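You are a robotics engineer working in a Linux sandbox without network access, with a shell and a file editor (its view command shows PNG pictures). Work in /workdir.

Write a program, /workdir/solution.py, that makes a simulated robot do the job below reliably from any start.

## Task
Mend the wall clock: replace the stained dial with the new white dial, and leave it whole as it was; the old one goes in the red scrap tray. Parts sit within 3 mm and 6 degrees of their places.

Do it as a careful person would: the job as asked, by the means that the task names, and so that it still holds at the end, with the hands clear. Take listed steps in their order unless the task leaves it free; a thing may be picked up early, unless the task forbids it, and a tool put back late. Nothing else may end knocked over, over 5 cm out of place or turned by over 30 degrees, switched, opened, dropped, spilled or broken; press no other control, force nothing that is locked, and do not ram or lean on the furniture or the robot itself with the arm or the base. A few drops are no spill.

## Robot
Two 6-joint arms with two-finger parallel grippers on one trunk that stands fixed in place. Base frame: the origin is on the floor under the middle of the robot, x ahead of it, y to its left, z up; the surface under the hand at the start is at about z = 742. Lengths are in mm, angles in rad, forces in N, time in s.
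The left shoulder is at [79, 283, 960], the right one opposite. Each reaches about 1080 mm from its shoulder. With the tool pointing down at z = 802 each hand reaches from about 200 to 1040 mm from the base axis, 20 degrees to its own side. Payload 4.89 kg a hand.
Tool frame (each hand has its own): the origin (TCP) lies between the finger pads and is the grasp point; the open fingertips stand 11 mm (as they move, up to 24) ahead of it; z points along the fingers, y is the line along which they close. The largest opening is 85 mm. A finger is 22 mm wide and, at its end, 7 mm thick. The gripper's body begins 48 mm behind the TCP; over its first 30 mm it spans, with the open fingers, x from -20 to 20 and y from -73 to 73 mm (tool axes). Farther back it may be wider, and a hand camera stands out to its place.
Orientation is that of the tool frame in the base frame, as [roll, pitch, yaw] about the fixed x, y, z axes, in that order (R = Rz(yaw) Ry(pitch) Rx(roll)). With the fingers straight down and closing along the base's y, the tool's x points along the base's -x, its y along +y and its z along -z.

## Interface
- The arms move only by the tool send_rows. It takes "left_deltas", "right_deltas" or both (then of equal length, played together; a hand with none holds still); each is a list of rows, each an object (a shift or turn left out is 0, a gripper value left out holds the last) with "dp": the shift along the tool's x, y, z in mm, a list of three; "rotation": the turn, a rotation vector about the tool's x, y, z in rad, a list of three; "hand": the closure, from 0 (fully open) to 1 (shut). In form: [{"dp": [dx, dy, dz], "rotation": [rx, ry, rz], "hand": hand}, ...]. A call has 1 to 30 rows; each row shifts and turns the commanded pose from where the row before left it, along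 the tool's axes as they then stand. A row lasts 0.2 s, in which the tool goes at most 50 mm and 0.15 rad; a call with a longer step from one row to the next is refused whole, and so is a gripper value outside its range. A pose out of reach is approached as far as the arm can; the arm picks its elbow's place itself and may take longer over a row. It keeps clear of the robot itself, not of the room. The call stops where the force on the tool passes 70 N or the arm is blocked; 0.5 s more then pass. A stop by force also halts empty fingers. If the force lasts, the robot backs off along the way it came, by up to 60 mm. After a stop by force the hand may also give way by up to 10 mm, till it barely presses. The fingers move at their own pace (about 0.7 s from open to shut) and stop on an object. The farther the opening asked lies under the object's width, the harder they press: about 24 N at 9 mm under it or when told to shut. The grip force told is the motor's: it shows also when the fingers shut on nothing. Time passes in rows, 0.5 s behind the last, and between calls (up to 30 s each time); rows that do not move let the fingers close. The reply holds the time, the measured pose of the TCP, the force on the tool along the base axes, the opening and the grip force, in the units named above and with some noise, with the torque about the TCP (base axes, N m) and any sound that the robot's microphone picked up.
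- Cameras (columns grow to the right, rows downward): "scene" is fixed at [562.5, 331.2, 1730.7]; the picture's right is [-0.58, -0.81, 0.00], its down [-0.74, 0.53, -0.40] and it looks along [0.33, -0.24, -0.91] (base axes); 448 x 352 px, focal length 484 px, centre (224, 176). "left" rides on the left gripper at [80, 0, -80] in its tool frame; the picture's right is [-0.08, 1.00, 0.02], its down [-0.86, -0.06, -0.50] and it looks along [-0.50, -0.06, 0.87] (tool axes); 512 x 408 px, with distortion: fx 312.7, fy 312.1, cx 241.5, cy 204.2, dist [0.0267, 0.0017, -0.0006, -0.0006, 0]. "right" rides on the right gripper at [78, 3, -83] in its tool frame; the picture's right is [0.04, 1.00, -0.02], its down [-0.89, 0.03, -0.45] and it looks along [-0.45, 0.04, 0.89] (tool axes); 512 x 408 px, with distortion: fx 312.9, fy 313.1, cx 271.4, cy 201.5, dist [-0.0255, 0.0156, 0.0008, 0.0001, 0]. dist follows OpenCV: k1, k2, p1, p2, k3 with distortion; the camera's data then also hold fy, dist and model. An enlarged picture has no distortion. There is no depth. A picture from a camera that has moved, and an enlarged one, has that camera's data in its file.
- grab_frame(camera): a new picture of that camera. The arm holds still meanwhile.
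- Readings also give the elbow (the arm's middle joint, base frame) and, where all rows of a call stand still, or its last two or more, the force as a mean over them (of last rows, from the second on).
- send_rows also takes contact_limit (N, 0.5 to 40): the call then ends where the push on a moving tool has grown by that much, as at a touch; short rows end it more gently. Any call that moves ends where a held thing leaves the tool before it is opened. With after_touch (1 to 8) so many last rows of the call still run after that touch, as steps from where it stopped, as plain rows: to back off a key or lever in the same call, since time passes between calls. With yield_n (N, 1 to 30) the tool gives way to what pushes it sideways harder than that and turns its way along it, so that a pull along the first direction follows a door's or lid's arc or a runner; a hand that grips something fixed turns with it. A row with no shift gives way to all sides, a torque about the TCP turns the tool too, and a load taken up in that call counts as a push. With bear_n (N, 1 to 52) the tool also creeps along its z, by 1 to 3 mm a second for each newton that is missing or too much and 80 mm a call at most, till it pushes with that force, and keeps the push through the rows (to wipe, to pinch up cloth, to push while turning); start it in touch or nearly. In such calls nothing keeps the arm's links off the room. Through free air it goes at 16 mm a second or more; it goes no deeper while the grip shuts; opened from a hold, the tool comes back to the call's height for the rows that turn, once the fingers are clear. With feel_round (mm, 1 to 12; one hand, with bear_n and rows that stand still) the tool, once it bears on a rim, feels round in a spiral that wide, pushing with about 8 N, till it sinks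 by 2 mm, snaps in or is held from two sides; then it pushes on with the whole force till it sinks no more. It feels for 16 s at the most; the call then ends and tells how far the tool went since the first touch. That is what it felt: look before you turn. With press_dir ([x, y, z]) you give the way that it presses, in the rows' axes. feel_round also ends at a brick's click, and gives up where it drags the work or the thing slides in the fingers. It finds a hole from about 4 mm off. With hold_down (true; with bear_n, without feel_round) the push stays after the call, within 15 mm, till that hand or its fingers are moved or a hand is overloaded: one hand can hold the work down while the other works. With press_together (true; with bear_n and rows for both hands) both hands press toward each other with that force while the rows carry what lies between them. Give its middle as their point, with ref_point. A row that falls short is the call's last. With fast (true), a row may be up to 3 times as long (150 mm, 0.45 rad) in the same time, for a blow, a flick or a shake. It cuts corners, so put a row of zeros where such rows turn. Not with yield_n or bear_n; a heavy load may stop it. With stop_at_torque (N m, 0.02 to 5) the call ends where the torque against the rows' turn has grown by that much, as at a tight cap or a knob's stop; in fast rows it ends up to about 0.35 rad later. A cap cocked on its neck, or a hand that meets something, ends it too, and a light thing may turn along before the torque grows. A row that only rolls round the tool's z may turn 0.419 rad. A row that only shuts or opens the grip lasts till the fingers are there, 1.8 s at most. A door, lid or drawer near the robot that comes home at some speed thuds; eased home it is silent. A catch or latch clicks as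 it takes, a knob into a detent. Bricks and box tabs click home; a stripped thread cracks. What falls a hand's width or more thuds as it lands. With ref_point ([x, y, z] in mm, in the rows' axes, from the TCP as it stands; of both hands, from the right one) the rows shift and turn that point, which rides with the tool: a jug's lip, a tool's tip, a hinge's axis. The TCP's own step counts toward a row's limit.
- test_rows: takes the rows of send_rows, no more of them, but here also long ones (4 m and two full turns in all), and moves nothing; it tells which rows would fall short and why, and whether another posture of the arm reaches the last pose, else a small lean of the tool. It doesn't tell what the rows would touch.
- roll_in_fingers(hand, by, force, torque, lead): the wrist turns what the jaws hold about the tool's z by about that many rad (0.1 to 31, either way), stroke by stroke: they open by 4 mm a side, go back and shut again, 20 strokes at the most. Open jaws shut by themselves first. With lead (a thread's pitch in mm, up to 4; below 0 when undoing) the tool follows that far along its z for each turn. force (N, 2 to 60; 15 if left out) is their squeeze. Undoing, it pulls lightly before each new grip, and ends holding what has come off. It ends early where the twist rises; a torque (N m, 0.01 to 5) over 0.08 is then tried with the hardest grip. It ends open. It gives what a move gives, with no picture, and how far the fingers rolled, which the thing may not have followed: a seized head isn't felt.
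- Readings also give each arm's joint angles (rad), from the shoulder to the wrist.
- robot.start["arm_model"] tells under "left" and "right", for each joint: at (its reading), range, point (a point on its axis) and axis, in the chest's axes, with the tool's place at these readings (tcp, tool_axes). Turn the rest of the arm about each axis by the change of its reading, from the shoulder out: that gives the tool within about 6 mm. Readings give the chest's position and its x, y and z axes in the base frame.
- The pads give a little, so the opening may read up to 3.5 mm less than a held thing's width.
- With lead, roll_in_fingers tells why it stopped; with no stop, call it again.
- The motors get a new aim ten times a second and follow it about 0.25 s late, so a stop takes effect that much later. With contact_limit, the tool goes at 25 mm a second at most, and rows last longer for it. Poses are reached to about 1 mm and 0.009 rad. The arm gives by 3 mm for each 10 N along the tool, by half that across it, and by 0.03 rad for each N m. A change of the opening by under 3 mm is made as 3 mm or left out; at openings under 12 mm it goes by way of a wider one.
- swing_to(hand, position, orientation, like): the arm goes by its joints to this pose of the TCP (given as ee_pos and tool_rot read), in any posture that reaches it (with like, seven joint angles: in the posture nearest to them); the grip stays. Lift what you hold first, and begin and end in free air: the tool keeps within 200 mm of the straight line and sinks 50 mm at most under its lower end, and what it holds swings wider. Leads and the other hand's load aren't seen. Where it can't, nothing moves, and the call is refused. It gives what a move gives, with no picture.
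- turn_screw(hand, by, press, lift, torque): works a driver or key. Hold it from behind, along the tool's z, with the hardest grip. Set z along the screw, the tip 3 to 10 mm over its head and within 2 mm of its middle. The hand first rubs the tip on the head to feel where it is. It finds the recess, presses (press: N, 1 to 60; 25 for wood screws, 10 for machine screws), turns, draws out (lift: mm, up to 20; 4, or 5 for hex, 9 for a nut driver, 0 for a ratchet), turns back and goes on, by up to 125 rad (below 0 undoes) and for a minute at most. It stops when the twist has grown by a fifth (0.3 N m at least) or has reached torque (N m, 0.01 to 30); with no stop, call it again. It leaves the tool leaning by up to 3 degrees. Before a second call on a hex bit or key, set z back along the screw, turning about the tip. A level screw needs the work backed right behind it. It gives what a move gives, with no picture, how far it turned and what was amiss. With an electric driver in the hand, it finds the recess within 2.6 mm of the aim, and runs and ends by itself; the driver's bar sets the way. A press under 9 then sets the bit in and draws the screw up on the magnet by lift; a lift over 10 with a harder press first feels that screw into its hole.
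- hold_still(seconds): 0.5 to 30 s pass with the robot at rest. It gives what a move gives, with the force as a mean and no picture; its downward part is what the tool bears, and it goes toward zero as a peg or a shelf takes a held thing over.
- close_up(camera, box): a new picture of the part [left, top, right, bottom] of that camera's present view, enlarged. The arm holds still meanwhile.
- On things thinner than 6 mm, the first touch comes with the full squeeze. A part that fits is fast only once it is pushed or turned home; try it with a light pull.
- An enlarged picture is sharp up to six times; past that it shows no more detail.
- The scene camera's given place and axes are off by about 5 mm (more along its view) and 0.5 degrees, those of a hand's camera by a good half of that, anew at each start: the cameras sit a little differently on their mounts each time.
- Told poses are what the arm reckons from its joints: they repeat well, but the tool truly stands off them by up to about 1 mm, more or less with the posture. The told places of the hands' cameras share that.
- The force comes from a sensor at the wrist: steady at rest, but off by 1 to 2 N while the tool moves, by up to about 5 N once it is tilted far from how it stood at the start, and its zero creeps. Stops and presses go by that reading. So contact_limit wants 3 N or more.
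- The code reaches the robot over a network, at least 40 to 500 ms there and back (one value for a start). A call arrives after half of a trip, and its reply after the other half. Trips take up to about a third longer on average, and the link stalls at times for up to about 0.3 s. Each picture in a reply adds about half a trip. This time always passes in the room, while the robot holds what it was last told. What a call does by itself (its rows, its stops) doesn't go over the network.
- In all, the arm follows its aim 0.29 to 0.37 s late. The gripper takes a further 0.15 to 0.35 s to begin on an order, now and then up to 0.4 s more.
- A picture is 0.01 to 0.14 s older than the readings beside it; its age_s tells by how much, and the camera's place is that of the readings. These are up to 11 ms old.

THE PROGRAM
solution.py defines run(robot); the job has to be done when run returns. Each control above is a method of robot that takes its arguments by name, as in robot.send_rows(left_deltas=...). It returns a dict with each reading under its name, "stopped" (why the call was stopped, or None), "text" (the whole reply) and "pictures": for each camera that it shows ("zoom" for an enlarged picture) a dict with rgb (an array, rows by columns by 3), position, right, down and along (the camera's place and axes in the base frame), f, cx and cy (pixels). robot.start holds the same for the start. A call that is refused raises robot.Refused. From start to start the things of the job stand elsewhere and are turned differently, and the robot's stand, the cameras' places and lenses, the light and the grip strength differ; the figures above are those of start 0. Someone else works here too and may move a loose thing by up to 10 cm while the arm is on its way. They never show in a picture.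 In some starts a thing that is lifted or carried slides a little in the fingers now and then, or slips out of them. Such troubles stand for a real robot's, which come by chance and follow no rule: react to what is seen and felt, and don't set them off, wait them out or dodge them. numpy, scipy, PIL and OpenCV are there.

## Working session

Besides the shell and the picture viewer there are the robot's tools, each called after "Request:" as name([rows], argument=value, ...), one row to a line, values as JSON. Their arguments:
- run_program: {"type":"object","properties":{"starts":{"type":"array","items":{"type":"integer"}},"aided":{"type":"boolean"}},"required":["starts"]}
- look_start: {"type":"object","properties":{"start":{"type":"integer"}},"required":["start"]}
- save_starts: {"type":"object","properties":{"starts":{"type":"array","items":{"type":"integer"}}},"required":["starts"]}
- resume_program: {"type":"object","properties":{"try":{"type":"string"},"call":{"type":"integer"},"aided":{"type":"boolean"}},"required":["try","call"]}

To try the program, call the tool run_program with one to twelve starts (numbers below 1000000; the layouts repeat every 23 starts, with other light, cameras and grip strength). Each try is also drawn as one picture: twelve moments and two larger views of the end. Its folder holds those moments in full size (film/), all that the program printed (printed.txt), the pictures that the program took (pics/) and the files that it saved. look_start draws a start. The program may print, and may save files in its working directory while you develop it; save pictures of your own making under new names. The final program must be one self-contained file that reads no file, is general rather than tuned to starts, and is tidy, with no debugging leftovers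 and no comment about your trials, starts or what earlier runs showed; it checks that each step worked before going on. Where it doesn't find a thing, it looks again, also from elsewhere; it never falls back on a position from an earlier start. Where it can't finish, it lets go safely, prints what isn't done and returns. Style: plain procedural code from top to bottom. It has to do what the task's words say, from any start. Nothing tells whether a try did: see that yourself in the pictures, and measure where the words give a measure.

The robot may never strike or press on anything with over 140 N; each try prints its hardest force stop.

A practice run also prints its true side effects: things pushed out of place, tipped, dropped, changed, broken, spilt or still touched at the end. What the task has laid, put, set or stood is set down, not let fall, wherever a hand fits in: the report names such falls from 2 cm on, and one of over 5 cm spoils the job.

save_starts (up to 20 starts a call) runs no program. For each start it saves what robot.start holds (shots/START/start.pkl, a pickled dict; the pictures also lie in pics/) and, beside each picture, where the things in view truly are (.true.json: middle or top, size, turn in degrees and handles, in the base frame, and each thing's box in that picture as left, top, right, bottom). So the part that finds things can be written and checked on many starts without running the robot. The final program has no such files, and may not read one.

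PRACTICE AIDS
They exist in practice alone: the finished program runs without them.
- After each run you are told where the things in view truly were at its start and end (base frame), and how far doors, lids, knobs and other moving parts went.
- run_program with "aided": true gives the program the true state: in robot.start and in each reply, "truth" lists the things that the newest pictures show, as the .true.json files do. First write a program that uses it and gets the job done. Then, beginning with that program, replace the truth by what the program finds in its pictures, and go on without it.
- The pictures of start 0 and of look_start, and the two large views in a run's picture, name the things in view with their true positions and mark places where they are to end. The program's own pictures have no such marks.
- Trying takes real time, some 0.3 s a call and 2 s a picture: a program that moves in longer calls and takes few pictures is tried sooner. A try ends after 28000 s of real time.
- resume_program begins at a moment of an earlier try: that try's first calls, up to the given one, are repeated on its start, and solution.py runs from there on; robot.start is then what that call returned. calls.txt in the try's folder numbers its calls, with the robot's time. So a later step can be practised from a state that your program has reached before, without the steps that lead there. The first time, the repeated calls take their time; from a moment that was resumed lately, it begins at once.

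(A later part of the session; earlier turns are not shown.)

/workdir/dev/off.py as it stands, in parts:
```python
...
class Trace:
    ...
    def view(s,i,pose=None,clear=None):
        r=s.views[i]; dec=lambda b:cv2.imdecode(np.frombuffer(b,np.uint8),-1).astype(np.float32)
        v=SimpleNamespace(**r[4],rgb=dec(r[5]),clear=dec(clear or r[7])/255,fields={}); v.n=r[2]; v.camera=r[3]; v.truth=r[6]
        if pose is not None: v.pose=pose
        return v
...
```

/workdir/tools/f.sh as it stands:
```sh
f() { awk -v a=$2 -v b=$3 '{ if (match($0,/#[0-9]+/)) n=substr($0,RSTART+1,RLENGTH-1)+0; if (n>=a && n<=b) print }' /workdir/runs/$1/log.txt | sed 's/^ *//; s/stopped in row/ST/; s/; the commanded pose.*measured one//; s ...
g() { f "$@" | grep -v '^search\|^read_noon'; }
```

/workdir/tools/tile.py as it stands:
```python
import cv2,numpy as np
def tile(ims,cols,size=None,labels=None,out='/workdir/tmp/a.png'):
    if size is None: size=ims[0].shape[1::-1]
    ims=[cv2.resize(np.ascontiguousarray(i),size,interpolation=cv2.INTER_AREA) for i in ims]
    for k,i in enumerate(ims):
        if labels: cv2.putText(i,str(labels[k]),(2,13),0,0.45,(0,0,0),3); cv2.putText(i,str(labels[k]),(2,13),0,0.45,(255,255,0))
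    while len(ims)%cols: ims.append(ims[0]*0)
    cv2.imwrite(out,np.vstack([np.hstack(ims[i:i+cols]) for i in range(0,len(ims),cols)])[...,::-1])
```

Request:
run_program(starts=[46,47,48,49,50,52,54,56], aided=true)

```text
start 46: the program ran to its end; ended at 833 s after 463 calls; force stops 0; side effects: none; picture: runs/021_start46/film.png
truly, at the start (base frame, mm): clock case middle [869.0, 41.0, 775.0], turned -99.0 degrees; white dial middle [885.0, -181.0, 750.0], turned 91.0 degrees; hour hand middle [852.0, 30.0, 784.0], turned 171.0 degrees; minute hand middle [878.0, 40.0, 794.0], turned -99.0 degrees; brass hand cap middle [854.0, 44.0, 808.0], turned -99.0 degrees; cream bezel middle [854.0, 44.0, 786.0], turned -99.0 degrees; stained dial middle [859.0, 43.0, 784.0], turned -99.0 degrees; scrap top [914.0, 304.0, 746.0], turned -104.0 degrees; red scrap tray middle [914.0, 304.0, 755.0], turned -104.0 degrees; green paint sample middle [648.0, -467.0, 761.0], turned -127.0 degrees
truly, at the end (base frame, mm): clock case middle [869.0, 43.0, 775.0], turned -98.0 degrees; white dial middle [858.0, 44.0, 784.0], turned -99.0 degrees; hour hand middle [851.0, 31.0, 784.0], turned 172.0 degrees; minute hand middle [877.0, 41.0, 794.0], turned -99.0 degrees; brass hand cap middle [854.0, 45.0, 808.0], turned -97.0 degrees; cream bezel middle [854.0, 45.0, 786.0], turned -100.0 degrees; stained dial middle [923.0, 314.0, 754.0], turned -65.0 degrees; scrap top [914.0, 304.0, 746.0], turned -104.0 degrees; green paint sample middle [648.0, -467.0, 761.0], turned -127.0 degrees
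[86] DROP minute hand after 212
[88] Setback: the held thing left the tool
[109] DROP hour hand after 30
[111] Setback: the held thing left the tool
[166] Setback: the fingers met something above the white dial
[196] Setback: the white dial is not to be seen in the fingers
[236] DROP hour hand after 187
[238] Setback: the held thing left the tool
[328] Setback: the hour hand was never where it had been seen
[461] The clock is mended and the stained dial lies in the tray.

start 47: the program ran to its end; ended at 568 s after 297 calls; force stops 0; side effects: none; picture: runs/021_start47/film.png
truly, at the start (base frame, mm): clock case middle [904.0, 160.0, 774.0], turned -110.0 degrees; white dial middle [896.0, 497.0, 749.0], turned 150.0 degrees; hour hand middle [885.0, 151.0, 782.0], turned 160.0 degrees; minute hand middle [912.0, 157.0, 793.0], turned -110.0 degrees; brass hand cap middle [890.0, 165.0, 806.0], turned -110.0 degrees; cream bezel middle [890.0, 165.0, 785.0], turned -110.0 degrees; stained dial middle [894.0, 163.0, 782.0], turned -110.0 degrees; scrap top [875.0, -155.0, 745.0], turned -85.0 degrees; green paint sample middle [764.0, -296.0, 760.0], turned -60.0 degrees; red scrap tray middle [875.0, -155.0, 753.0], turned -85.0 degrees; fern stamp middle [904.0, -325.0, 753.0], turned 19.0 degrees; blue paint sample middle [759.0, -453.0, 760.0], turned -102.0 degrees; dark wax puck middle [903.0, -445.0, 755.0], turned -126.0 degrees
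truly, at the end (base frame, mm): clock case middle [906.0, 159.0, 774.0], turned -109.0 degrees; white dial middle [896.0, 163.0, 782.0], turned -109.0 degrees; hour hand middle [887.0, 151.0, 782.0], turned 161.0 degrees; minute hand middle [913.0, 157.0, 793.0], turned -109.0 degrees; brass hand cap middle [891.0, 164.0, 806.0], turned -102.0 degrees; cream bezel middle [891.0, 164.0, 785.0], turned -109.0 degrees; stained dial middle [882.0, -156.0, 753.0], turned -54.0 degrees; scrap top [875.0, -155.0, 745.0], turned -85.0 degrees
truly, parts that move: brown carton left bottom flap turns from 90 (shut) to 0 (open) degrees: 0 at the start, 0 to 0 on the way, 0 at the end; brown carton front bottom flap turns from 90 (shut) to 0 (open) degrees: 0 at the start, 0 to 0 on the way, 0 at the end
[69] DROP cap after 156
[71] Setback: the held thing left the tool
[295] The clock is mended and the stained dial lies in the tray.

start 48: the program ran to its end; ended at 526 s after 246 calls; force stops 0; side effects: none; picture: runs/021_start48/film.png
truly, at the start (base frame, mm): clock case middle [835.0, -49.0, 777.0], turned -99.0 degrees; white dial middle [767.0, -277.0, 755.0], turned 170.0 degrees; hour hand middle [819.0, -60.0, 786.0], turned 171.0 degrees; minute hand middle [843.0, -51.0, 795.0], turned -99.0 degrees; brass hand cap middle [821.0, -47.0, 808.0], turned -99.0 degrees; cream bezel middle [821.0, -47.0, 788.0], turned -99.0 degrees; stained dial middle [825.0, -48.0, 786.0], turned -99.0 degrees; scrap top [943.0, 232.0, 751.0], turned -94.0 degrees; green paint sample middle [617.0, -455.0, 769.0], turned -136.0 degrees
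truly, at the end (base frame, mm): clock case middle [835.0, -50.0, 777.0], turned -99.0 degrees; white dial middle [825.0, -49.0, 786.0], turned -99.0 degrees; hour hand middle [819.0, -61.0, 786.0], turned 171.0 degrees; minute hand middle [842.0, -50.0, 798.0], turned -98.0 degrees; brass hand cap middle [881.0, -196.0, 754.0], turned -99.0 degrees; cream bezel middle [916.0, -378.0, 762.0], turned -99.0 degrees; stained dial middle [945.0, 241.0, 759.0], turned -85.0 degrees; scrap top [943.0, 232.0, 751.0], turned -94.0 degrees; green paint sample middle [617.0, -455.0, 769.0], turned -136.0 degrees
[188] DROP minute hand after 251
[190] Setback: the held thing left the tool
[244] Setback: no grip takes the minute hand to the bench
[244] Setback: no grip takes the minute hand to the bench
[244] Setback: no grip takes the minute hand to the bench
[244] Setback: no grip takes the minute hand to the bench
[244] Setback: no grip takes the minute hand to the bench
[244] Setback: no grip takes the minute hand to the bench
[244] Stopped: there were too many setbacks. Not done: minute hand to the bench, minute hand to the clock, cap to the clock, bezel to the clock.

start 49: the program ran to its end; ended at 675 s after 391 calls; force stops 0; side effects: none; picture: runs/021_start49/film.png
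truly, at the start (base frame, mm): clock case middle [862.0, 135.0, 761.0], turned -116.0 degrees; white dial middle [844.0, -112.0, 738.0], turned -142.0 degrees; hour hand middle [843.0, 130.0, 769.0], turned 154.0 degrees; minute hand middle [869.0, 132.0, 779.0], turned -116.0 degrees; brass hand cap middle [849.0, 141.0, 791.0], turned -116.0 degrees; cream bezel middle [849.0, 141.0, 771.0], turned -116.0 degrees; stained dial middle [853.0, 139.0, 769.0], turned -116.0 degrees; scrap top [912.0, 439.0, 735.0], turned -96.0 degrees; green paint sample middle [744.0, -295.0, 752.0], turned -30.0 degrees; blue paint sample middle [671.0, -426.0, 752.0], turned -37.0 degrees; fern stamp middle [834.0, -329.0, 742.0], turned -38.0 degrees
truly, at the end (base frame, mm): clock case middle [863.0, 134.0, 761.0], turned -117.0 degrees; white dial middle [854.0, 138.0, 769.0], turned -118.0 degrees; hour hand middle [844.0, 129.0, 769.0], turned 152.0 degrees; minute hand middle [870.0, 131.0, 779.0], turned -117.0 degrees; brass hand cap middle [850.0, 141.0, 791.0], turned -117.0 degrees; cream bezel middle [850.0, 141.0, 771.0], turned -118.0 degrees; stained dial middle [917.0, 451.0, 742.0], turned -66.0 degrees; scrap top [912.0, 439.0, 735.0], turned -96.0 degrees; blue paint sample middle [671.0, -426.0, 752.0], turned -37.0 degrees; green paint sample middle [744.0, -295.0, 752.0], turned -30.0 degrees
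[104] DROP hour hand after 75
[106] Setback: the held thing left the tool
[166] Setback: stopped in row 5 (left hand): the held thing left the tool; the commanded pose is now the measured one
[311] DROP cap after 77
[313] Setback: the held thing left the tool
[389] The clock is mended and the stained dial lies in the tray.

start 50: the program ran to its end; ended at 310 s after 140 calls; force stops 0; side effects: none; picture: runs/021_start50/film.png
truly, at the start (base frame, mm): clock case middle [856.0, 131.0, 772.0], turned -82.0 degrees; white dial middle [905.0, -155.0, 747.0], turned 100.0 degrees; hour hand middle [843.0, 115.0, 781.0], turned -172.0 degrees; minute hand middle [864.0, 132.0, 792.0], turned -82.0 degrees; brass hand cap middle [841.0, 129.0, 806.0], turned -82.0 degrees; cream bezel middle [841.0, 129.0, 783.0], turned -82.0 degrees; stained dial middle [845.0, 129.0, 781.0], turned -82.0 degrees; scrap top [909.0, 462.0, 743.0], turned -98.0 degrees; red scrap tray middle [909.0, 462.0, 751.0], turned -98.0 degrees; green paint sample middle [749.0, -346.0, 760.0], turned -74.0 degrees
truly, at the end (base frame, mm): clock case middle [855.0, 131.0, 772.0], turned -82.0 degrees; white dial middle [905.0, -155.0, 747.0], turned 100.0 degrees; hour hand middle [842.0, 115.0, 781.0], turned -172.0 degrees; minute hand middle [864.0, 133.0, 792.0], turned -80.0 degrees; brass hand cap middle [793.0, -39.0, 747.0], turned -75.0 degrees; cream bezel middle [700.0, 308.0, 756.0], turned -82.0 degrees; stained dial middle [845.0, 130.0, 781.0], turned -82.0 degrees; scrap top [909.0, 462.0, 743.0], turned -98.0 degrees; green paint sample middle [749.0, -346.0, 760.0], turned -74.0 degrees
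[66] DROP cap after 102
[68] Setback: the held thing left the tool
[138] Setback: no grip takes the cap to the bench
[138] Setback: no grip takes the cap to the bench
[138] Setback: no grip takes the cap to the bench
[138] Setback: no grip takes the cap to the bench
[138] Setback: no grip takes the cap to the bench
[138] Setback: no grip takes the cap to the bench
[138] Stopped: there were too many setbacks. Not done: cap to the bench, minute hand to the bench, hour hand to the bench, stained dial to the tray, white dial to the clock, hour hand to the clock, minute hand to the clock, cap to the clock, bezel to the clock.

start 52: the program ran to its end; ended at 858 s after 432 calls; force stops 0; side effects: none; picture: runs/021_start52/film.png
truly, at the start (base frame, mm): clock case middle [817.0, 121.0, 763.0], turned -94.0 degrees; white dial middle [831.0, -143.0, 739.0], turned 54.0 degrees; hour hand middle [802.0, 109.0, 771.0], turned 176.0 degrees; minute hand middle [825.0, 121.0, 781.0], turned -94.0 degrees; brass hand cap middle [803.0, 122.0, 794.0], turned -94.0 degrees; cream bezel middle [803.0, 122.0, 773.0], turned -94.0 degrees; stained dial middle [807.0, 122.0, 771.0], turned -94.0 degrees; scrap top [861.0, 385.0, 736.0], turned -76.0 degrees; green paint sample middle [725.0, -343.0, 752.0], turned -35.0 degrees; fern stamp middle [848.0, -369.0, 744.0], turned -51.0 degrees; red scrap tray middle [861.0, 385.0, 745.0], turned -76.0 degrees
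truly, at the end (base frame, mm): clock case middle [817.0, 122.0, 763.0], turned -93.0 degrees; white dial middle [807.0, 122.0, 771.0], turned -92.0 degrees; hour hand middle [803.0, 109.0, 771.0], turned 178.0 degrees; minute hand middle [825.0, 122.0, 781.0], turned -92.0 degrees; brass hand cap middle [803.0, 123.0, 794.0], turned -86.0 degrees; cream bezel middle [803.0, 123.0, 773.0], turned -93.0 degrees; stained dial middle [861.0, 395.0, 744.0], turned -105.0 degrees; scrap top [861.0, 385.0, 736.0], turned -76.0 degrees; green paint sample middle [725.0, -343.0, 752.0], turned -35.0 degrees
[81] DROP cap after 190
[83] Setback: the held thing left the tool
[105] DROP minute hand after 200
[107] Setback: the held thing left the tool
[129] DROP hour hand after 210
[131] Setback: the held thing left the tool
[191] DROP hour hand after 31
[193] Setback: the held thing left the tool
[238] DROP minute hand after 126
[240] Setback: the held thing left the tool
[333] Setback: the fingers missed the cap
[430] The clock is mended and the stained dial lies in the tray.

start 54: the program ran to its end; ended at 1018 s after 520 calls; force stops 0; side effects: none; picture: runs/021_start54/film.png
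truly, at the start (base frame, mm): clock case middle [818.0, 168.0, 768.0], turned -96.0 degrees; white dial middle [881.0, -100.0, 743.0], turned 30.0 degrees; hour hand middle [801.0, 156.0, 777.0], turned 174.0 degrees; minute hand middle [826.0, 168.0, 788.0], turned -96.0 degrees; brass hand cap middle [803.0, 170.0, 802.0], turned -96.0 degrees; cream bezel middle [803.0, 170.0, 779.0], turned -96.0 degrees; stained dial middle [807.0, 170.0, 777.0], turned -96.0 degrees; scrap top [842.0, 459.0, 739.0], turned -80.0 degrees; red scrap tray middle [842.0, 459.0, 747.0], turned -80.0 degrees; green paint sample middle [718.0, -333.0, 757.0], turned -35.0 degrees
truly, at the end (base frame, mm): clock case middle [817.0, 169.0, 768.0], turned -95.0 degrees; white dial middle [881.0, -100.0, 743.0], turned 30.0 degrees; hour hand middle [800.0, 156.0, 777.0], turned 174.0 degrees; minute hand middle [825.0, 168.0, 788.0], turned -96.0 degrees; brass hand cap middle [848.0, 306.0, 743.0], turned -97.0 degrees; cream bezel middle [725.0, -27.0, 752.0], turned -96.0 degrees; stained dial middle [806.0, 169.0, 777.0], turned -95.0 degrees; scrap top [842.0, 459.0, 739.0], turned -80.0 degrees; green paint sample middle [718.0, -333.0, 757.0], turned -35.0 degrees
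[72] DROP cap after 202
[74] Setback: the held thing left the tool
[150] Setback: the fingers missed the cap
[275] Setback: the cap was never where it had been seen
[439] Setback: the cap was never where it had been seen
[490] Setback: the fingers missed the cap
[512] Setback: the fingers met something above the cap
[518] Setback: the fingers met something above the cap
[518] Stopped: there were too many setbacks. Not done: cap to the bench, minute hand to the bench, hour hand to the bench, stained dial to the tray, white dial to the clock, hour hand to the clock, minute hand to the clock, cap to the clock, bezel to the clock.

start 56: the program ran to its end; ended at 1113 s after 495 calls; force stops 0; side effects: none; picture: runs/021_start56/film.png
truly, at the start (base frame, mm): clock case middle [736.0, 257.0, 768.0], turned -76.0 degrees; white dial middle [974.0, 75.0, 746.0], turned 38.0 degrees; hour hand middle [725.0, 241.0, 777.0], turned -166.0 degrees; minute hand middle [743.0, 259.0, 786.0], turned -76.0 degrees; brass hand cap middle [722.0, 254.0, 798.0], turned -76.0 degrees; cream bezel middle [722.0, 254.0, 779.0], turned -76.0 degrees; stained dial middle [726.0, 255.0, 777.0], turned -76.0 degrees; scrap top [737.0, 553.0, 743.0], turned -89.0 degrees; green paint sample middle [719.0, -209.0, 759.0], turned -127.0 degrees
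truly, at the end (base frame, mm): clock case middle [734.0, 257.0, 768.0], turned -75.0 degrees; white dial middle [974.0, 75.0, 746.0], turned 38.0 degrees; hour hand middle [655.0, 336.0, 753.0], turned -108.0 degrees; minute hand middle [925.0, 278.0, 743.0], turned -75.0 degrees; brass hand cap middle [820.0, 382.0, 746.0], turned -78.0 degrees; cream bezel middle [797.0, 57.0, 754.0], turned -76.0 degrees; stained dial middle [725.0, 255.0, 777.0], turned -75.0 degrees; scrap top [737.0, 553.0, 743.0], turned -89.0 degrees; green paint sample middle [719.0, -209.0, 759.0], turned -127.0 degrees
[110] DROP hour hand after 119
[112] Setback: the held thing left the tool
[196] Setback: the fingers missed the hour hand
[245] Setback: the hour hand was never where it had been seen
[307] Setback: the hour hand was never where it had been seen
[393] Setback: the hour hand was never where it had been seen
[481] Setback: the hour hand was never where it had been seen
[493] Setback: the hour hand was never where it had been seen
[493] Stopped: there were too many setbacks. Not done: hour hand to the bench, stained dial to the tray, white dial to the clock, hour hand to the clock, minute hand to the clock, cap to the clock, bezel to the clock.
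```

```bash
cd /workdir && . tools/f.sh; for a in "48 186 246" "50 64 140" "56 108 250"; do set -- $a; echo "#### $1"; g 021_start$1 $2 $3 | grep -v '^#[0-9]* t=.*[0-9] $' | cut -c1-170 | uniq | head -42; done
```

```text
#### 48
!!! DROP minute hand after 251
!!! Setback: the held thing left the tool
hunt 50 v51 mark 0.62 at [857.44 -6.82 803.52] tilt 59
hunt 14 v55 mark 0.57 at [867.16 -6.27 793.45] tilt 113
find_again True astray minute hand at [867.16 -6.27 793.45] yaw 26.2 tilt 113.3 ERR [46.94 40.66 13.45] yaw 34.2 truetilt 26
===== minute hand -> bench (call 203,t=407.0)
plan_move right -> bench [ 808. -208. 757.47] grip [-21.82 11.92 4.85] lean 1.57
find_lying False minute hand at [867.16 -6.27 793.45] yaw 26.2 tilt 113.3 ERR [46.94 40.66 13.45] yaw 34.2 truetilt 26
hunt 50 v61 mark 0.61 at [882.46 -52.04 793.79] tilt 59
hunt 14 v65 mark 0.48 at [883.22 -59.24 791.9 ] tilt 62
hunt 130 v69 mark 0.61 at [873.45 -10.92 789.02] tilt 116
hunt 14 v73 mark 0.46 at [880.02 -13.64 786.1 ] tilt 55
hunt 130 v77 mark 0.66 at [847.38 265.69 756.16] tilt 85
hunt 14 v81 mark 0.62 at [851.47 246.84 752.32] tilt 46
find_again True astray minute hand at [851.47 246.84 752.32] yaw 80.2 tilt 46.0 ERR [ 31.26 293.78 -27.68] yaw 88.2 truetilt 26
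!!! Setback: no grip takes the minute hand to the bench
===== minute hand -> bench (call 244,t=490.6)
!!! Setback: no grip takes the minute hand to the bench
===== minute hand -> bench (call 244,t=490.6)
!!! Setback: no grip takes the minute hand to the bench
===== minute hand -> bench (call 244,t=490.6)
!!! Setback: no grip takes the minute hand to the bench
===== minute hand -> bench (call 244,t=490.6)
!!! Setback: no grip takes the minute hand to the bench
===== minute hand -> bench (call 244,t=490.6)
!!! Setback: no grip takes the minute hand to the bench
!!! Stopped: there were too many setbacks. Not done: minute hand to the bench,minute hand to the clock,cap to the clock,bezel to the clock.
END t=525.4 cpu=78 views=84
#### 50
-- set_down
-- line_up
!!! DROP cap after 102
!!! Setback: the held thing left the tool
hunt 50 v18 mark 0.48 at [768.51 89.19 781. ] tilt 74
hunt 14 v22 mark 0.59 at [763.24 102.22 769.13] tilt 73
find_again True astray cap at [763.24 102.22 769.13] yaw -48.8 tilt 73.3 ERR [-29.76 141.22 36.13] yaw -63.8 truetilt 135
===== cap -> bench (call 82,t=172.3)
plan_move left -> bench [772. -28. 745.88] grip [-19.33 -14.07 2.33] lean 1.57
find_lying False cap at [763.24 102.22 769.13] yaw -48.8 tilt 73.3 ERR [-29.76 141.22 36.13] yaw -63.8 truetilt 135
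hunt 50 v27 mark 0.55 at [760.53 149.79 772.7 ] tilt 75
hunt 14 v31 mark 0.51 at [763.94 161.69 773.38] tilt 70
find_again True astray cap at [763.94 161.69 773.38] yaw -64.3 tilt 70.2 ERR [-29.06 200.69 40.38] yaw -79.3 truetilt 135
plan_move left -> bench [772. -28. 742.6] grip [-21.04 -5.91 17.28] lean 0.79
find_lying False cap at [763.94 161.69 773.38] yaw -64.3 tilt 70.2 ERR [-29.06 200.69 40.38] yaw -79.3 truetilt 135
hunt 50 v37 mark 0.69 at [775.43 199.35 755.55] tilt 96
hunt 14 v41 mark 0.41 at [776.1 188.7 774.88] tilt 115
hunt 130 v45 mark 0.76 at [764.59 188.95 763.34] tilt 100
hunt 14 v49 mark 0.45 at [764.36 171.31 776.37] tilt 52
hunt 130 v53 mark 0.72 at [1086.8 191.12 754.65] tilt 139
hunt 14 v57 mark 0.76 at [1091.86 180.78 750.03] tilt 142
find_again True astray cap at [1091.86 180.78 750.03] yaw -32.4 tilt 142.4 ERR [298.86 219.78 17.03] yaw -47.4 truetilt 135
!!! Setback: no grip takes the cap to the bench
===== cap -> bench (call 138,t=280.5)
!!! Setback: no grip takes the cap to the bench
===== cap -> bench (call 138,t=280.5)
!!! Setback: no grip takes the cap to the bench
===== cap -> bench (call 138,t=280.5)
!!! Setback: no grip takes the cap to the bench
===== cap -> bench (call 138,t=280.5)
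!!! Setback: no grip takes the cap to the bench
===== cap -> bench (call 138,t=280.5)
!!! Setback: no grip takes the cap to the bench
!!! Stopped: there were too many setbacks. Not done: cap to the bench,minute hand to the bench,hour hand to the bench,stained dial to the tray,white dial to the clock,hou
END t=310.3 cpu=70 views=60
#### 56
-- set_down
-- line_up
!!! DROP hour hand after 119
!!! Setback: the held thing left the tool
hunt 50 v28 mark 0.71 at [634.88 294.63 758.18] tilt 79
hunt 14 v32 mark 0.58 at [629.76 285.45 758.21] tilt 106
find_again True astray hour hand at [629.76 285.45 758.21] yaw -90.1 tilt 106.0 ERR [-12.87 -54.57 21.21] yaw -72.1 truetilt 33
===== hour hand -> bench (call 125,t=284.9)
plan_move left -> bench [640. 392. 742.48] grip [-8.68 20.96 12.13] lean 1.26
find_lying False hour hand at [629.76 285.45 758.21] yaw -90.1 tilt 106.0 ERR [-12.87 -54.57 21.21] yaw -72.1 truetilt 33
hunt 50 v37 mark 0.69 at [632.12 291.91 763.6 ] tilt 73
hunt 14 v41 mark 0.54 at [629.33 277.22 753.27] tilt 79
find_again True astray hour hand at [629.33 277.22 753.27] yaw -102.0 tilt 79.3 ERR [-13.31 -62.8 16.27] yaw -84.0 truetilt 33
plan_move left -> bench [640. 392. 746.81] grip [ -9.44 -22.78 1.58] lean 1.41
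find_lying False hour hand at [629.33 277.22 753.27] yaw -102.0 tilt 79.3 ERR [-13.31 -62.8 16.27] yaw -84.0 truetilt 33
hunt 50 v47 mark 0.66 at [623.81 238.21 767.2 ] tilt 81
hunt 14 v51 mark 0.53 at [624.74 250.44 754.07] tilt 88
find_again True astray hour hand at [624.74 250.44 754.07] yaw 91.1 tilt 88.0 ERR [-17.9 -89.57 17.07] yaw 109.1 truetilt 33
plan_move left -> bench [640. 392. 749.21] grip [-8.6 20.76 -5.88] lean 1.73
find_lying False hour hand at [624.74 250.44 754.07] yaw 91.1 tilt 88.0 ERR [-17.9 -89.57 17.07] yaw 109.1 truetilt 33
hunt 50 v57 mark 0.71 at [646.33 249.97 768.96] tilt 66
hunt 14 v61 mark 0.60 at [646.87 264.88 772.38] tilt 77
find_again True astray hour hand at [646.87 264.88 772.38] yaw 70.0 tilt 76.8 ERR [ 4.23 -75.14 35.38] yaw 88.0 truetilt 33
plan_move left -> bench [640. 392. 740.59] grip [-11.9 12.23 22.84] lean 0.47
find_lying False hour hand at [646.87 264.88 772.38] yaw 70.0 tilt 76.8 ERR [ 4.23 -75.14 35.38] yaw 88.0 truetilt 33
hunt 50 v67 mark 0.74 at [644.54 260.39 777.69] tilt 74
hunt 14 v71 mark 0.64 at [644.26 265.78 782.99] tilt 76
find_again True astray hour hand at [644.26 265.78 782.99] yaw 69.7 tilt 76.3 ERR [ 1.62 -74.24 45.99] yaw 87.7 truetilt 33
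!!! Setback: the fingers missed the hour hand
===== hour hand -> bench (call 196,t=447.8)
plan_move left -> bench [616. 380. 740.2] grip [-4.07 4.84 24.22] lean 0.31
find_lying False hour hand at [644.26 265.78 782.99] yaw 69.7 tilt 76.3 ERR [ 1.62 -74.24 45.99] yaw 87.7 truetilt 33
hunt 50 v77 mark 0.72 at [647.32 261.62 768.45] tilt 73
hunt 14 v81 mark 0.54 at [649.78 273.25 765.8 ] tilt 73
find_again True astray hour hand at [649.78 273.25 765.8 ] yaw 65.2 tilt 72.7 ERR [ 7.14 -66.77 28.8 ] yaw 83.2 truetilt 33
plan_move left -> bench [640. 392. 742.65] grip [-8.96 21.63 13.12] lean 0.94
find_lying True hour hand at [646.14 259.43 766.69] yaw 155.0 tilt 72.7 ERR [ 3.51 -80.58 29.69] yaw 173.0 truetilt 33
plan_move left -> bench [640. 392. 744.06] grip [23.9 2.48 5.53] lean 1.41
find_lying False hour hand at [646.14 259.43 766.69] yaw 155.0 tilt 72.7 ERR [ 3.51 -80.58 29.69] yaw 173.0 truetilt 33
hunt 50 v89 mark 0.72 at [647.11 265.76 771.66] tilt 75
hunt 14 v93 mark 0.60 at [649.09 282.86 777.2 ] tilt 77
find_again True astray hour hand at [649.09 282.86 777.2 ] yaw 174.1 tilt 77.5 ERR [ 6.46 -57.15 40.2 ] yaw -167.9 truetilt 33
```

```bash
cd /workdir && . tools/f.sh; for a in "54 70 200" "46 109 200" ; do set -- $a; echo "#### $1"; g 021_start$1 $2 $3 | grep -v '^#[0-9]* t=.*[0-9] $' | cut -c1-170 | uniq | head -42; done
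```

```text
#### 54
-- set_down
-- line_up
!!! DROP cap after 202
!!! Setback: the held thing left the tool
hunt 50 v18 mark 0.27 at [877.79 263.83 748.15] tilt 72
hunt 130 v22 mark 0.72 at [877.38 198.78 774.89] tilt 86
hunt 14 v26 mark 0.58 at [877.19 194.9 776.54] tilt 100
find_again True astray cap at [877.19 194.9 776.54] yaw -70.8 tilt 100.5 ERR [ 29.19 -111.1 45.54] yaw -63.8 truetilt 88
===== cap -> bench (call 93,t=197.7)
plan_move left -> bench [916. 308. 747.65] grip [-8.48 17.18 -4.8 ] lean 1.73
find_lying False cap at [877.19 194.9 776.54] yaw -70.8 tilt 100.5 ERR [ 29.19 -111.1 45.54] yaw -63.8 truetilt 88
hunt 50 v32 mark 0.58 at [877.43 155.7 779.16] tilt 73
hunt 14 v36 mark 0.64 at [879.81 172.24 777.56] tilt 75
find_again True astray cap at [879.81 172.24 777.56] yaw -78.6 tilt 75.4 ERR [ 31.81 -133.76 46.56] yaw -71.6 truetilt 88
plan_move left -> bench [916. 308. 739.84] grip [-13.79 -13.79 11.66] lean 1.26
find_lying True cap at [861.53 172.78 777.14] yaw -78.6 tilt 75.4 ERR [ 13.53 -133.22 46.14] yaw -71.6 truetilt 88
plan_move left -> bench [916. 308. 740.99] grip [-12.11 -21.75 6.05] lean 1.26
find_lying False cap at [861.53 172.78 777.14] yaw -78.6 tilt 75.4 ERR [ 13.53 -133.22 46.14] yaw -71.6 truetilt 88
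hunt 50 v44 mark 0.60 at [877.19 180.06 777.63] tilt 67
hunt 14 v48 mark 0.48 at [880.64 165.96 792.6 ] tilt 90
hunt 130 v52 mark 0.69 at [879.01 173.75 777.55] tilt 70
hunt 14 v56 mark 0.55 at [878.71 168.91 779.59] tilt 74
find_again True astray cap at [878.71 168.91 779.59] yaw -80.5 tilt 74.2 ERR [ 30.71 -137.09 48.59] yaw -73.5 truetilt 88
plan_move left -> bench [916. 308. 738.58] grip [-11.96 -11.96 17.3 ] lean 1.10
find_lying True cap at [878.85 170.12 779.24] yaw -80.5 tilt 74.2 ERR [ 30.85 -135.88 48.24] yaw -73.5 truetilt 88
!!! Setback: the fingers missed the cap
===== cap -> bench (call 150,t=303.7)
plan_move left -> bench [916. 308. 739.84] grip [ -9.72 -16.9 11.66] lean 1.26
find_lying False cap at [878.85 170.12 779.24] yaw -80.5 tilt 74.2 ERR [ 30.85 -135.88 48.24] yaw -73.5 truetilt 88
hunt 50 v64 mark 0.60 at [873.18 138.86 776.33] tilt 73
hunt 14 v68 mark 0.55 at [873.15 141.87 792.56] tilt 100
find_again True astray cap at [873.15 141.87 792.56] yaw -109.6 tilt 99.9 ERR [ 25.15 -164.13 61.56] yaw -102.6 truetilt 88
plan_move left -> bench [916. 308. 738.67] grip [-14.23 17.73 12.71] lean 1.26
find_lying False cap at [873.15 141.87 792.56] yaw -109.6 tilt 99.9 ERR [ 25.15 -164.13 61.56] yaw -102.6 truetilt 88
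hunt 50 v73 mark 0.63 at [872.72 133.71 770.9 ] tilt 76
hunt 14 v77 mark 0.62 at [872.8 135.96 775.29] tilt 76
find_again True astray cap at [872.8 135.96 775.29] yaw -105.9 tilt 76.3 ERR [ 24.8 -170.04 44.29] yaw -98.9 truetilt 88
plan_move left -> bench [916. 308. 737.41] grip [-13.58 -17.06 15.56] lean 1.26
find_lying False cap at [872.8 135.96 775.29] yaw -105.9 tilt 76.3 ERR [ 24.8 -170.04 44.29] yaw -98.9 truetilt 88
hunt 50 v82 mark 0.57 at [869.2 132.84 783.02] tilt 104
hunt 14 v86 mark 0.47 at [868.67 132.99 795.06] tilt 99
hunt 130 v90 mark 0.61 at [882.28 175.76 767.02] tilt 70
#### 46
!!! DROP hour hand after 30
!!! Setback: the held thing left the tool
hunt 50 v32 mark 0.60 at [853.67 45.3 779.91] tilt 0
hunt 14 v36 mark 0.62 at [853.89 45.08 778.97] tilt 0
find_again True clock hour hand at [853.89 45.08 778.97] yaw -95.0 tilt 0.3 ERR [-0.33 0.13 0.97] yaw -0.0 truetilt 0
===== hour hand -> bench (call 124,t=236.8)
plan_move left -> bench [688. 8. 742.97] grip [-0. -0. 25.43] lean 0.00
read_clock_turn True case at [853.92 44.91 742.97] yaw -8.4 tilt 0.0 ERR [0.27 0.76 0.97] yaw -0.4 truetilt 0
track_clock True case at [853.91 44.92 742.97] yaw -8.4 tilt 0.0 ERR [0.26 0.76 0.97] yaw -0.4 truetilt 0
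-- set_down
-- line_up
measure_grip True hour hand at [687.64 8.47 787.84] yaw -94.8 tilt 0.4 ERR [-0.58 0.52 0.84] yaw 0.2 truetilt 0 intool [ 0.41 0.02 25.26]
find_lying True hour hand at [687.54 7.5 742.87] yaw -94.8 tilt 0.0 ERR [-0.68 0.56 0.87] yaw 0.2 truetilt 0
===== stained dial -> tray (call 142,t=269.2)
plan_move left -> tray [917.81 312.49 746.97] grip [-34.14 -59.12 28.2 ] lean 0.20
read_clock_turn True case at [853.74 44.71 742.97] yaw -8.4 tilt 0.0 ERR [0.09 0.55 0.97] yaw -0.4 truetilt 0
track_clock True case at [853.73 44.71 742.97] yaw -8.4 tilt 0.0 ERR [0.08 0.55 0.97] yaw -0.4 truetilt 0
-- set_down
-- line_up
measure_grip True stained dial at [918.32 311.67 791.91] yaw 27.9 tilt 0.0 ERR [0.73 0.02 1.91] yaw -0.1 truetilt 0 intool [ 2.32 61.02 41.3 ]
track_tray True tray at [915.17 302.43 742.97] yaw 75.3 tilt 0.0 ERR [ 1.17 -1.57 0.97] yaw 89.3 truetilt 0
find_lying True stained dial at [918.78 311.84 746.8 ] yaw 25.2 tilt 0.0 ERR [ 0.32 -0.04 0.8 ] yaw 0.2 truetilt 0
===== white dial -> clock (call 158,t=300.4)
plan_move right -> clock [853.73 44.71 776.28] grip [-29.23 -62.45 30.37] lean 0.44
find_lying True white dial at [ 890.22 -180.08 743.37] yaw -179.3 tilt 0.0 ERR [0.22 0.84 1.37] yaw -0.3 truetilt 0
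!!! Setback: the fingers met something above the white dial
===== white dial -> clock (call 166,t=317.3)
plan_move right -> clock [853.73 44.71 776.28] grip [-19.47 -65.99 30.2 ] lean 0.36
find_lying False white dial at [ 890.22 -180.08 743.37] yaw -179.3 tilt 0.0 ERR [-54.78 0.84 1.37] yaw -0.3 truetilt 0
hunt 50 v50 mark 0.67 at [ 943.6 -181.87 741.57] tilt 2
hunt 14 v54 mark 0.71 at [ 943.24 -180.77 741.59] tilt 0
find_again True bench white dial at [ 943.27 -180.86 742.97] yaw -179.4 tilt 0.0 ERR [-1.73 0.05 0.97] yaw -0.4 truetilt 0
plan_move right -> clock [853.73 44.71 776.28] grip [ 57.33 -38.03 30.2 ] lean 0.36
find_lying True white dial at [ 943.56 -179.79 741.94] yaw -179.3 tilt 0.0 ERR [-1.44 1.12 -0.06] yaw -0.3 truetilt 0
-- mount
-- line_up
measure_grip True white dial at [ 943.58 -178.21 760.41] yaw -178.9 tilt 1.4 ERR [-0.42 1.62 1.41] yaw -0.9 truetilt 1 intool [10.64 61.05 42.94]
measure_grip True white dial at [754.44 105.35 870.98] yaw -8.1 tilt 0.7 ERR [ 0.39 -0.35 0.98] yaw -0.1 truetilt 1 intool [10.22 60.66 44.19]
read_clock_turn True case at [852.56 43.86 742.97] yaw -8.6 tilt 0.0 ERR [-1.09 -1.3 0.97] yaw -0.6 truetilt 0
track_clock True case at [852.52 43.83 742.97] yaw -8.6 tilt 0.0 ERR [-1.13 -1.33 0.97] yaw -0.6 truetilt 0
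measure_grip False white dial at [852.53 43.91 832.44] yaw -8.6 tilt 0.6 ERR [0.47 0.12 0.44] yaw 0.4 truetilt 1 intool [10.22 60.66 44.19]
!!! Setback: the white dial is not to be seen in the fingers
```

```bash
cd /workdir/dev; cat > t1.py <<'E'
from off import *
ims=[];lab=[]
for r,ids in (('48',(51,53)),('50',(17,19,45)),('54',(18,22,24)),('56',(28,30)),('46',(76,78))):
    T=Trace('021_start'+r)
    for i in ids: ims.append(T.view(i).rgb.astype(np.uint8)); lab.append(f'{r} v{i}')
tile(ims,4,(448,358),lab)
E
python3 t1.py; cd ..; . tools/f.sh; g 021_start46 236 420 | grep -v '^#[0-9]* t=.*[0-9] $' | cut -c1-170 | uniq | head -50;  g 021_start52 1 420 | grep  'DROP\|find_again\|Setback: the f' | cut -c1-170
```

```text
!!! DROP hour hand after 187
!!! Setback: the held thing left the tool
hunt 50 v73 mark 0.63 at [773.71 59.32 783.57] tilt 89
hunt 14 v77 mark 0.63 at [781.38 45.66 814.74] tilt 101
find_again True astray hour hand at [781.38 45.66 814.74] yaw -70.9 tilt 100.8 ERR [-26.71 13.96 36.74] yaw 7.1 truetilt 0
===== hour hand -> bench (call 252,t=464.0)
plan_move left -> bench [676. 44. 743.5] grip [-8.79 8.79 22.89] lean 0.94
find_lying False hour hand at [781.38 45.66 814.74] yaw -70.9 tilt 100.8 ERR [-26.71 13.96 36.74] yaw 7.1 truetilt 0
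hunt 50 v82 mark 0.65 at [785.78 91.46 782.74] tilt 81
hunt 14 v86 mark 0.58 at [791.1 79.95 808.44] tilt 111
find_again True astray hour hand at [791.1 79.95 808.44] yaw -100.0 tilt 111.2 ERR [-16.99 48.25 30.44] yaw -22.0 truetilt 0
plan_move left -> bench [676. 44. 744.8] grip [-7.61 18.38 18.71] lean 1.10
find_lying False hour hand at [791.1 79.95 808.44] yaw -100.0 tilt 111.2 ERR [-16.99 48.25 30.44] yaw -22.0 truetilt 0
hunt 50 v91 mark 0.67 at [750.23 65.52 766.62] tilt 83
hunt 14 v95 mark 0.58 at [753.29 73.96 759.41] tilt 82
find_again True astray hour hand at [753.29 73.96 759.41] yaw 73.2 tilt 82.0 ERR [-54.8 42.26 -18.59] yaw 151.2 truetilt 0
plan_move left -> bench [688. -4. 754.61] grip [-9.13 22.04 -1.8 ] lean 1.57
find_lying False hour hand at [753.29 73.96 759.41] yaw 73.2 tilt 82.0 ERR [-54.8 42.26 -18.59] yaw 151.2 truetilt 0
hunt 50 v101 mark 0.68 at [757.27 91.76 772.94] tilt 74
hunt 14 v105 mark 0.57 at [759.08 90.83 763.11] tilt 78
find_again True astray hour hand at [759.08 90.83 763.11] yaw -113.6 tilt 77.8 ERR [-49.01 59.14 -14.89] yaw -35.6 truetilt 0
plan_move left -> bench [688. -4. 752.79] grip [ -9.44 -22.78 2.02] lean 1.41
find_lying False hour hand at [759.08 90.83 763.11] yaw -113.6 tilt 77.8 ERR [-49.01 59.14 -14.89] yaw -35.6 truetilt 0
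hunt 50 v111 mark 0.71 at [792.14 131.84 772.35] tilt 77
hunt 14 v115 mark 0.49 at [780.98 126.13 773.89] tilt 69
hunt 130 v119 mark 0.81 at [807.6 32.59 779.83] tilt 1
hunt 14 v123 mark 0.76 at [808.54 32.64 780.25] tilt 2
find_again True astray hour hand at [808.54 32.64 780.25] yaw -78.7 tilt 1.7 ERR [0.45 0.95 2.25] yaw -0.7 truetilt 0
!!! Setback: the hour hand was never where it had been seen
===== hour hand -> bench (call 328,t=593.9)
plan_move left -> bench [676. 44. 742.97] grip [ 0. 3. 29.06] lean 0.00
find_lying True hour hand at [807.8 32.62 780.05] yaw -77.9 tilt 1.7 ERR [-0.29 0.93 2.05] yaw 0.1 truetilt 0
-- set_down
-- line_up
measure_grip True hour hand at [676.75 44.34 787.08] yaw -79.5 tilt 0.3 ERR [-0.58 0.6 1.08] yaw -0.5 truetilt 2 intool [ 3.03 -0.04 30.72]
find_lying True hour hand at [676.85 44.19 742.58] yaw -78.1 tilt 0.0 ERR [-0.24 0.49 0.58] yaw -0.1 truetilt 0
===== hour hand -> clock (call 347,t=623.2)
plan_move left -> clock [851.63 44.38 779.4 ] grip [-0. -0. 25.43] lean 0.00
find_lying True hour hand at [676.69 44.17 742.52] yaw -78.1 tilt 0.0 ERR [-0.4 0.48 0.52] yaw -0.1 truetilt 0
-- mount
-- line_up
measure_grip True hour hand at [851.77 43.78 832. ] yaw -98.7 tilt 0.7 ERR [-0.18 0.91 0. ] yaw -0.7 truetilt 0 intool [ 0.57 0.07 25.88]
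read_clock_turn True case at [853.16 44.98 742.97] yaw -8.7 tilt 0.0 ERR [-0.49 -0.18 0.97] yaw -0.7 truetilt 0
track_clock True case at [853.16 44.97 742.97] yaw -8.7 tilt 0.0 ERR [-0.49 -0.19 0.97] yaw -0.7 truetilt 0
lower_to_seat True over -0.4
read_clock_turn True case at [853.01 45.04 742.97] yaw -8.8 tilt 0.0 ERR [-0.65 -0.12 0.97] yaw -0.8 truetilt 0
track_clock True case at [853. 45.03 742.97] yaw -8.8 tilt 0.0 ERR [-0.65 -0.13 0.97] yaw -0.8 truetilt 0
inspect hour hand at [852.91 44.67 778.98] yaw -98.7 tilt 0.2 ERR [-0.04 0.81 0.98] yaw -0.7 truetilt 0
===== minute hand -> clock (call 367,t=656.2)
plan_move left -> clock [853. 45.03 789.81] grip [-0. -0. 25.43] lean 0.00
!!! DROP cap after 190
find_again True bench cap at [675.8 18.45 730.64] yaw -3.2 tilt 0.0 ERR [-0.2 -0.55 -0.36] yaw -6.2 truetilt 0
!!! DROP minute hand after 200
find_again True bench minute hand at [758.31 -21.91 730.64] yaw -3.1 tilt 0.0 ERR [-0.72 -0.06 -1.36] yaw -0.1 truetilt 0
!!! DROP hour hand after 210
find_again True bench hour hand at [705.52 -27.99 730.64] yaw -89.8 tilt 0.0 ERR [-0.48 0.01 -1.36] yaw 0.2 truetilt 0
!!! DROP hour hand after 31
find_again True bench hour hand at [705.07 -33.33 730.64] yaw -89.5 tilt 0.0 ERR [ 0.3 0.67 -1.36] yaw -0.5 truetilt 0
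!!! DROP minute hand after 126
find_again True astray minute hand at [789.39 -10.64 740.78] yaw 0.9 tilt 179.0 ERR [-44.6 -1.03 8.78] yaw 179.9 truetilt 180
find_again True astray minute hand at [702.56 -40.65 739.96] yaw 136.0 tilt 90.3 ERR [ 3.28 -27.47 15.96] yaw -90.0 truetilt 90
!!! Setback: the fingers missed the cap
find_again True bench cap at [628.27 104.11 730.64] yaw -3.2 tilt 0.0 ERR [ 0.27 0.11 -0.36] yaw -5.2 truetilt 0
```

View /workdir/tmp/a.png

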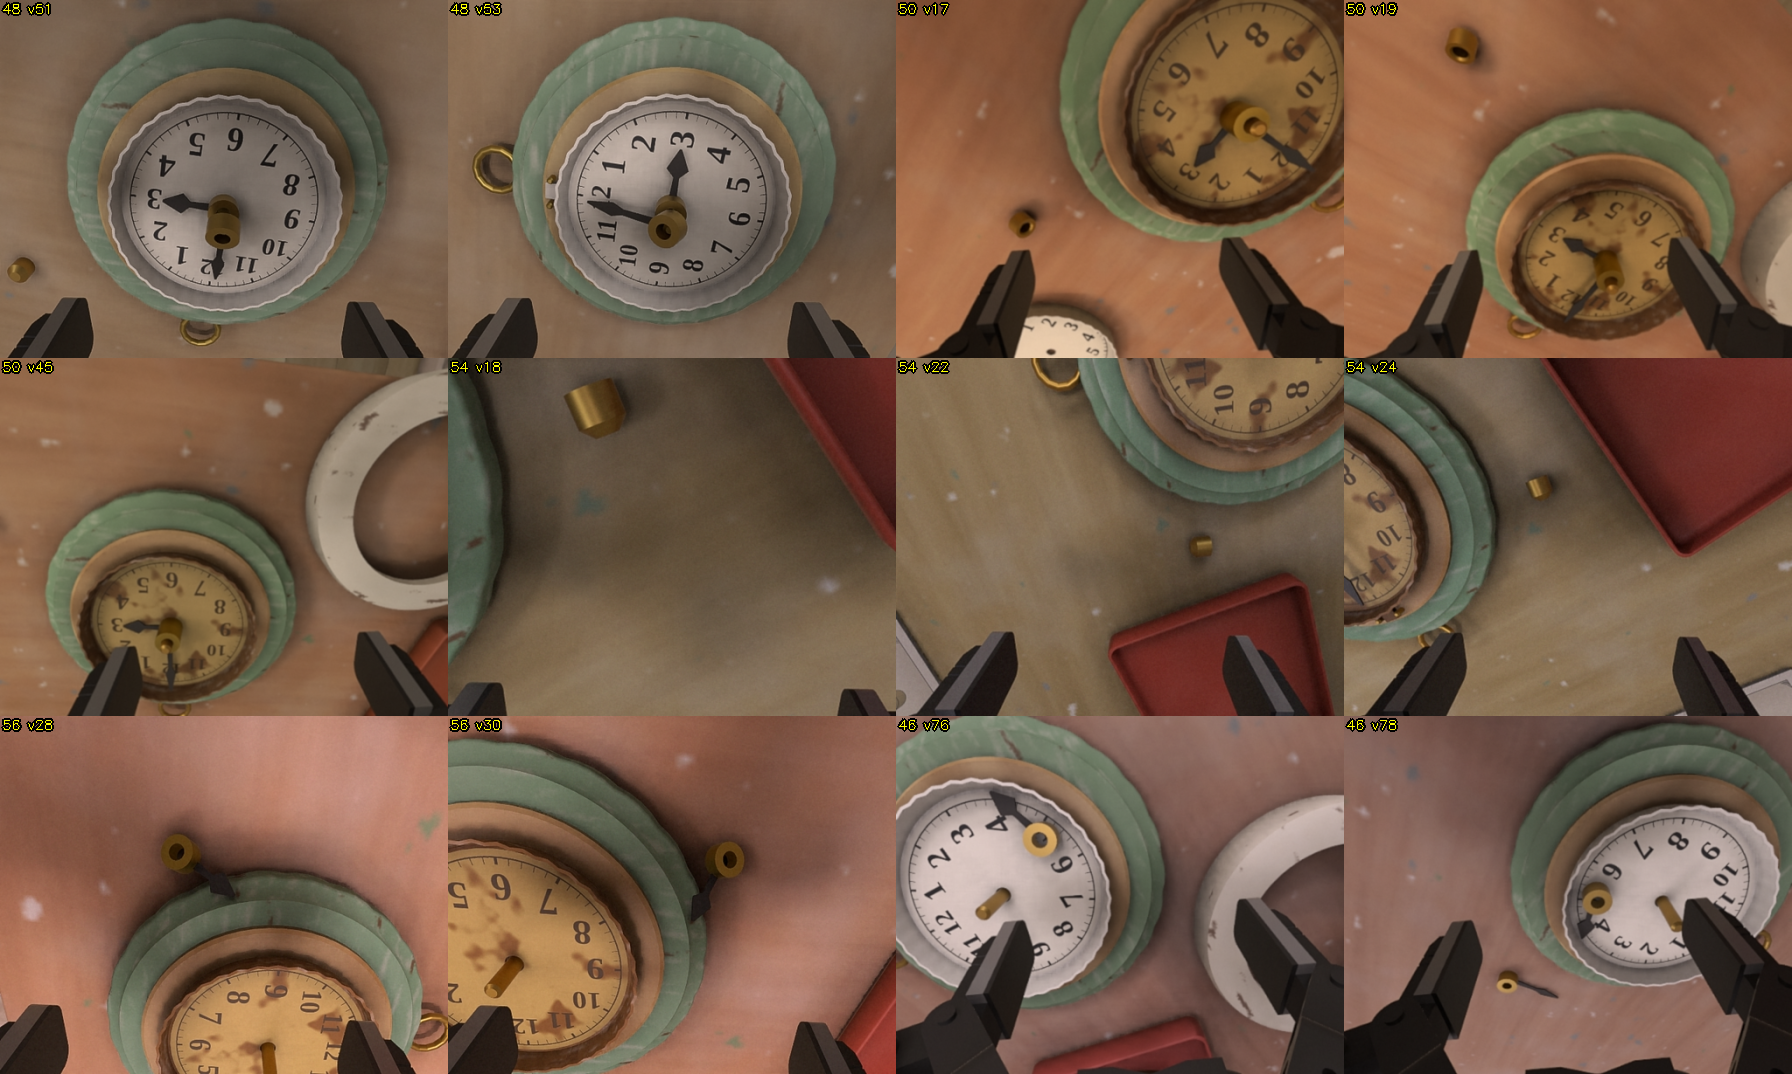

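```bash
cd /workdir/dev; cat > t1.py <<'E'
from off import *
ims=[];lab=[]
for r,ids in (('48',(51,53)),('50',(17,19,45)),('54',(18,22,24)),('56',(28,30)),('46',(76,78))):
    T=Trace('021_start'+r)
    for i in ids:
        c=cv2.GaussianBlur(T.view(i).rgb,(0,0),0.8)
        y=(c[...,1]-c[...,2])/(c[...,1]+6)
        ims.append(cv2.applyColorMap(np.clip(y*300,0,255).astype(np.uint8),cv2.COLORMAP_TURBO)[...,::-1].copy()); lab.append(f'{r} v{i}')
tile(ims,4,(400,320),lab)
E
python3 t1.py; cd ..; . tools/f.sh; g 021_start52 322 345 | cut -c1-170
```

```text
#322 t=634 l 9r p=[802.1,122.9,855.7] F=[-0.1,-0.2,-0.5] gap=32.0/0 
read_clock_turn True case at [802.17 122.67 730.64] yaw -2.1 tilt 0.0 ERR [-0.35 -0.09 -1.36] yaw 0.9 truetilt 0
track_clock True case at [802.16 122.66 730.64] yaw -2.1 tilt 0.0 ERR [-0.36 -0.1 -1.36] yaw 0.9 truetilt 0
inspect minute hand at [802.06 122.77 774.54] yaw -2.0 tilt 0.1 ERR [ 0.04 0. -1.46] yaw 0.0 truetilt 0
===== cap -> clock (call 324,t=634.0)
plan_move left -> clock [802.16 122.66 785.52] grip [-0. -0. 25.51] lean 0.00
#325 t=637 l 6r p=[675.9,18.2,811.0] F=[-0.2,-0.2,-0.1] gap=46.0/0 
find_lying True cap at [676.36 18.69 730.9 ] yaw -3.2 tilt 0.0 ERR [ 0.36 -0.31 -0.1 ] yaw -6.2 truetilt 0
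#328 t=640 l 6r p=[676.3,18.6,775.5] F=[-0.1,-0.3,-0.1] gap=30.0/0 
#329 t=642 l 2r p=[676.2,18.8,776.8] F=[-0.3,-0.1,-0.2] gap=30.0/0 
#330 t=644 l 7r {lim5} p=[676.2,18.8,757.2] F=[0.0,-0.1,-0.1] gap=30.0/0 
#331 t=646 l 2r p=[676.2,18.8,757.2] F=[-0.1,-0.1,-0.1] gap=0.0/72 
#332 t=648 l 2r p=[676.2,18.8,757.2] F=[-0.4,0.1,0.0] gap=30.0/0 
#333 t=650 l 9r p=[676.5,18.7,811.9] F=[-0.1,0.1,-0.7] gap=30.0/0 
!!! Setback: the fingers missed the cap
===== cap -> clock (call 333,t=650.2)
plan_move left -> clock [802.16 122.66 785.52] grip [-0. -0. 25.51] lean 0.00
#334 t=653 l 6r p=[676.5,18.6,812.0] F=[0.2,0.1,-0.5] gap=46.0/0 
find_lying False cap at [676.36 18.69 730.9 ] yaw -3.2 tilt 0.0 ERR [ 48.36 -85.31 -0.1 ] yaw -5.2 truetilt 0
#336 t=655 l 6r p=[694.3,17.1,814.7] F=[-0.1,0.3,-0.1] gap=84.8/0 
#339 t=660 l 17r p=[670.5,1.2,815.0] F=[0.3,-0.1,-0.1] gap=84.8/0 
hunt 50 v120 mark 0.31 at [711.29 56.01 741.27] tilt 86
#342 t=667 l 6r p=[710.6,27.0,798.7] F=[0.0,-0.2,-0.2] gap=84.8/0 
#345 t=672 l 17r p=[728.2,58.4,803.1] F=[-0.1,-0.4,0.1] gap=84.8/0 
hunt 14 v124 mark 0.30 at [721.5 49.82 753.89] tilt 100
```

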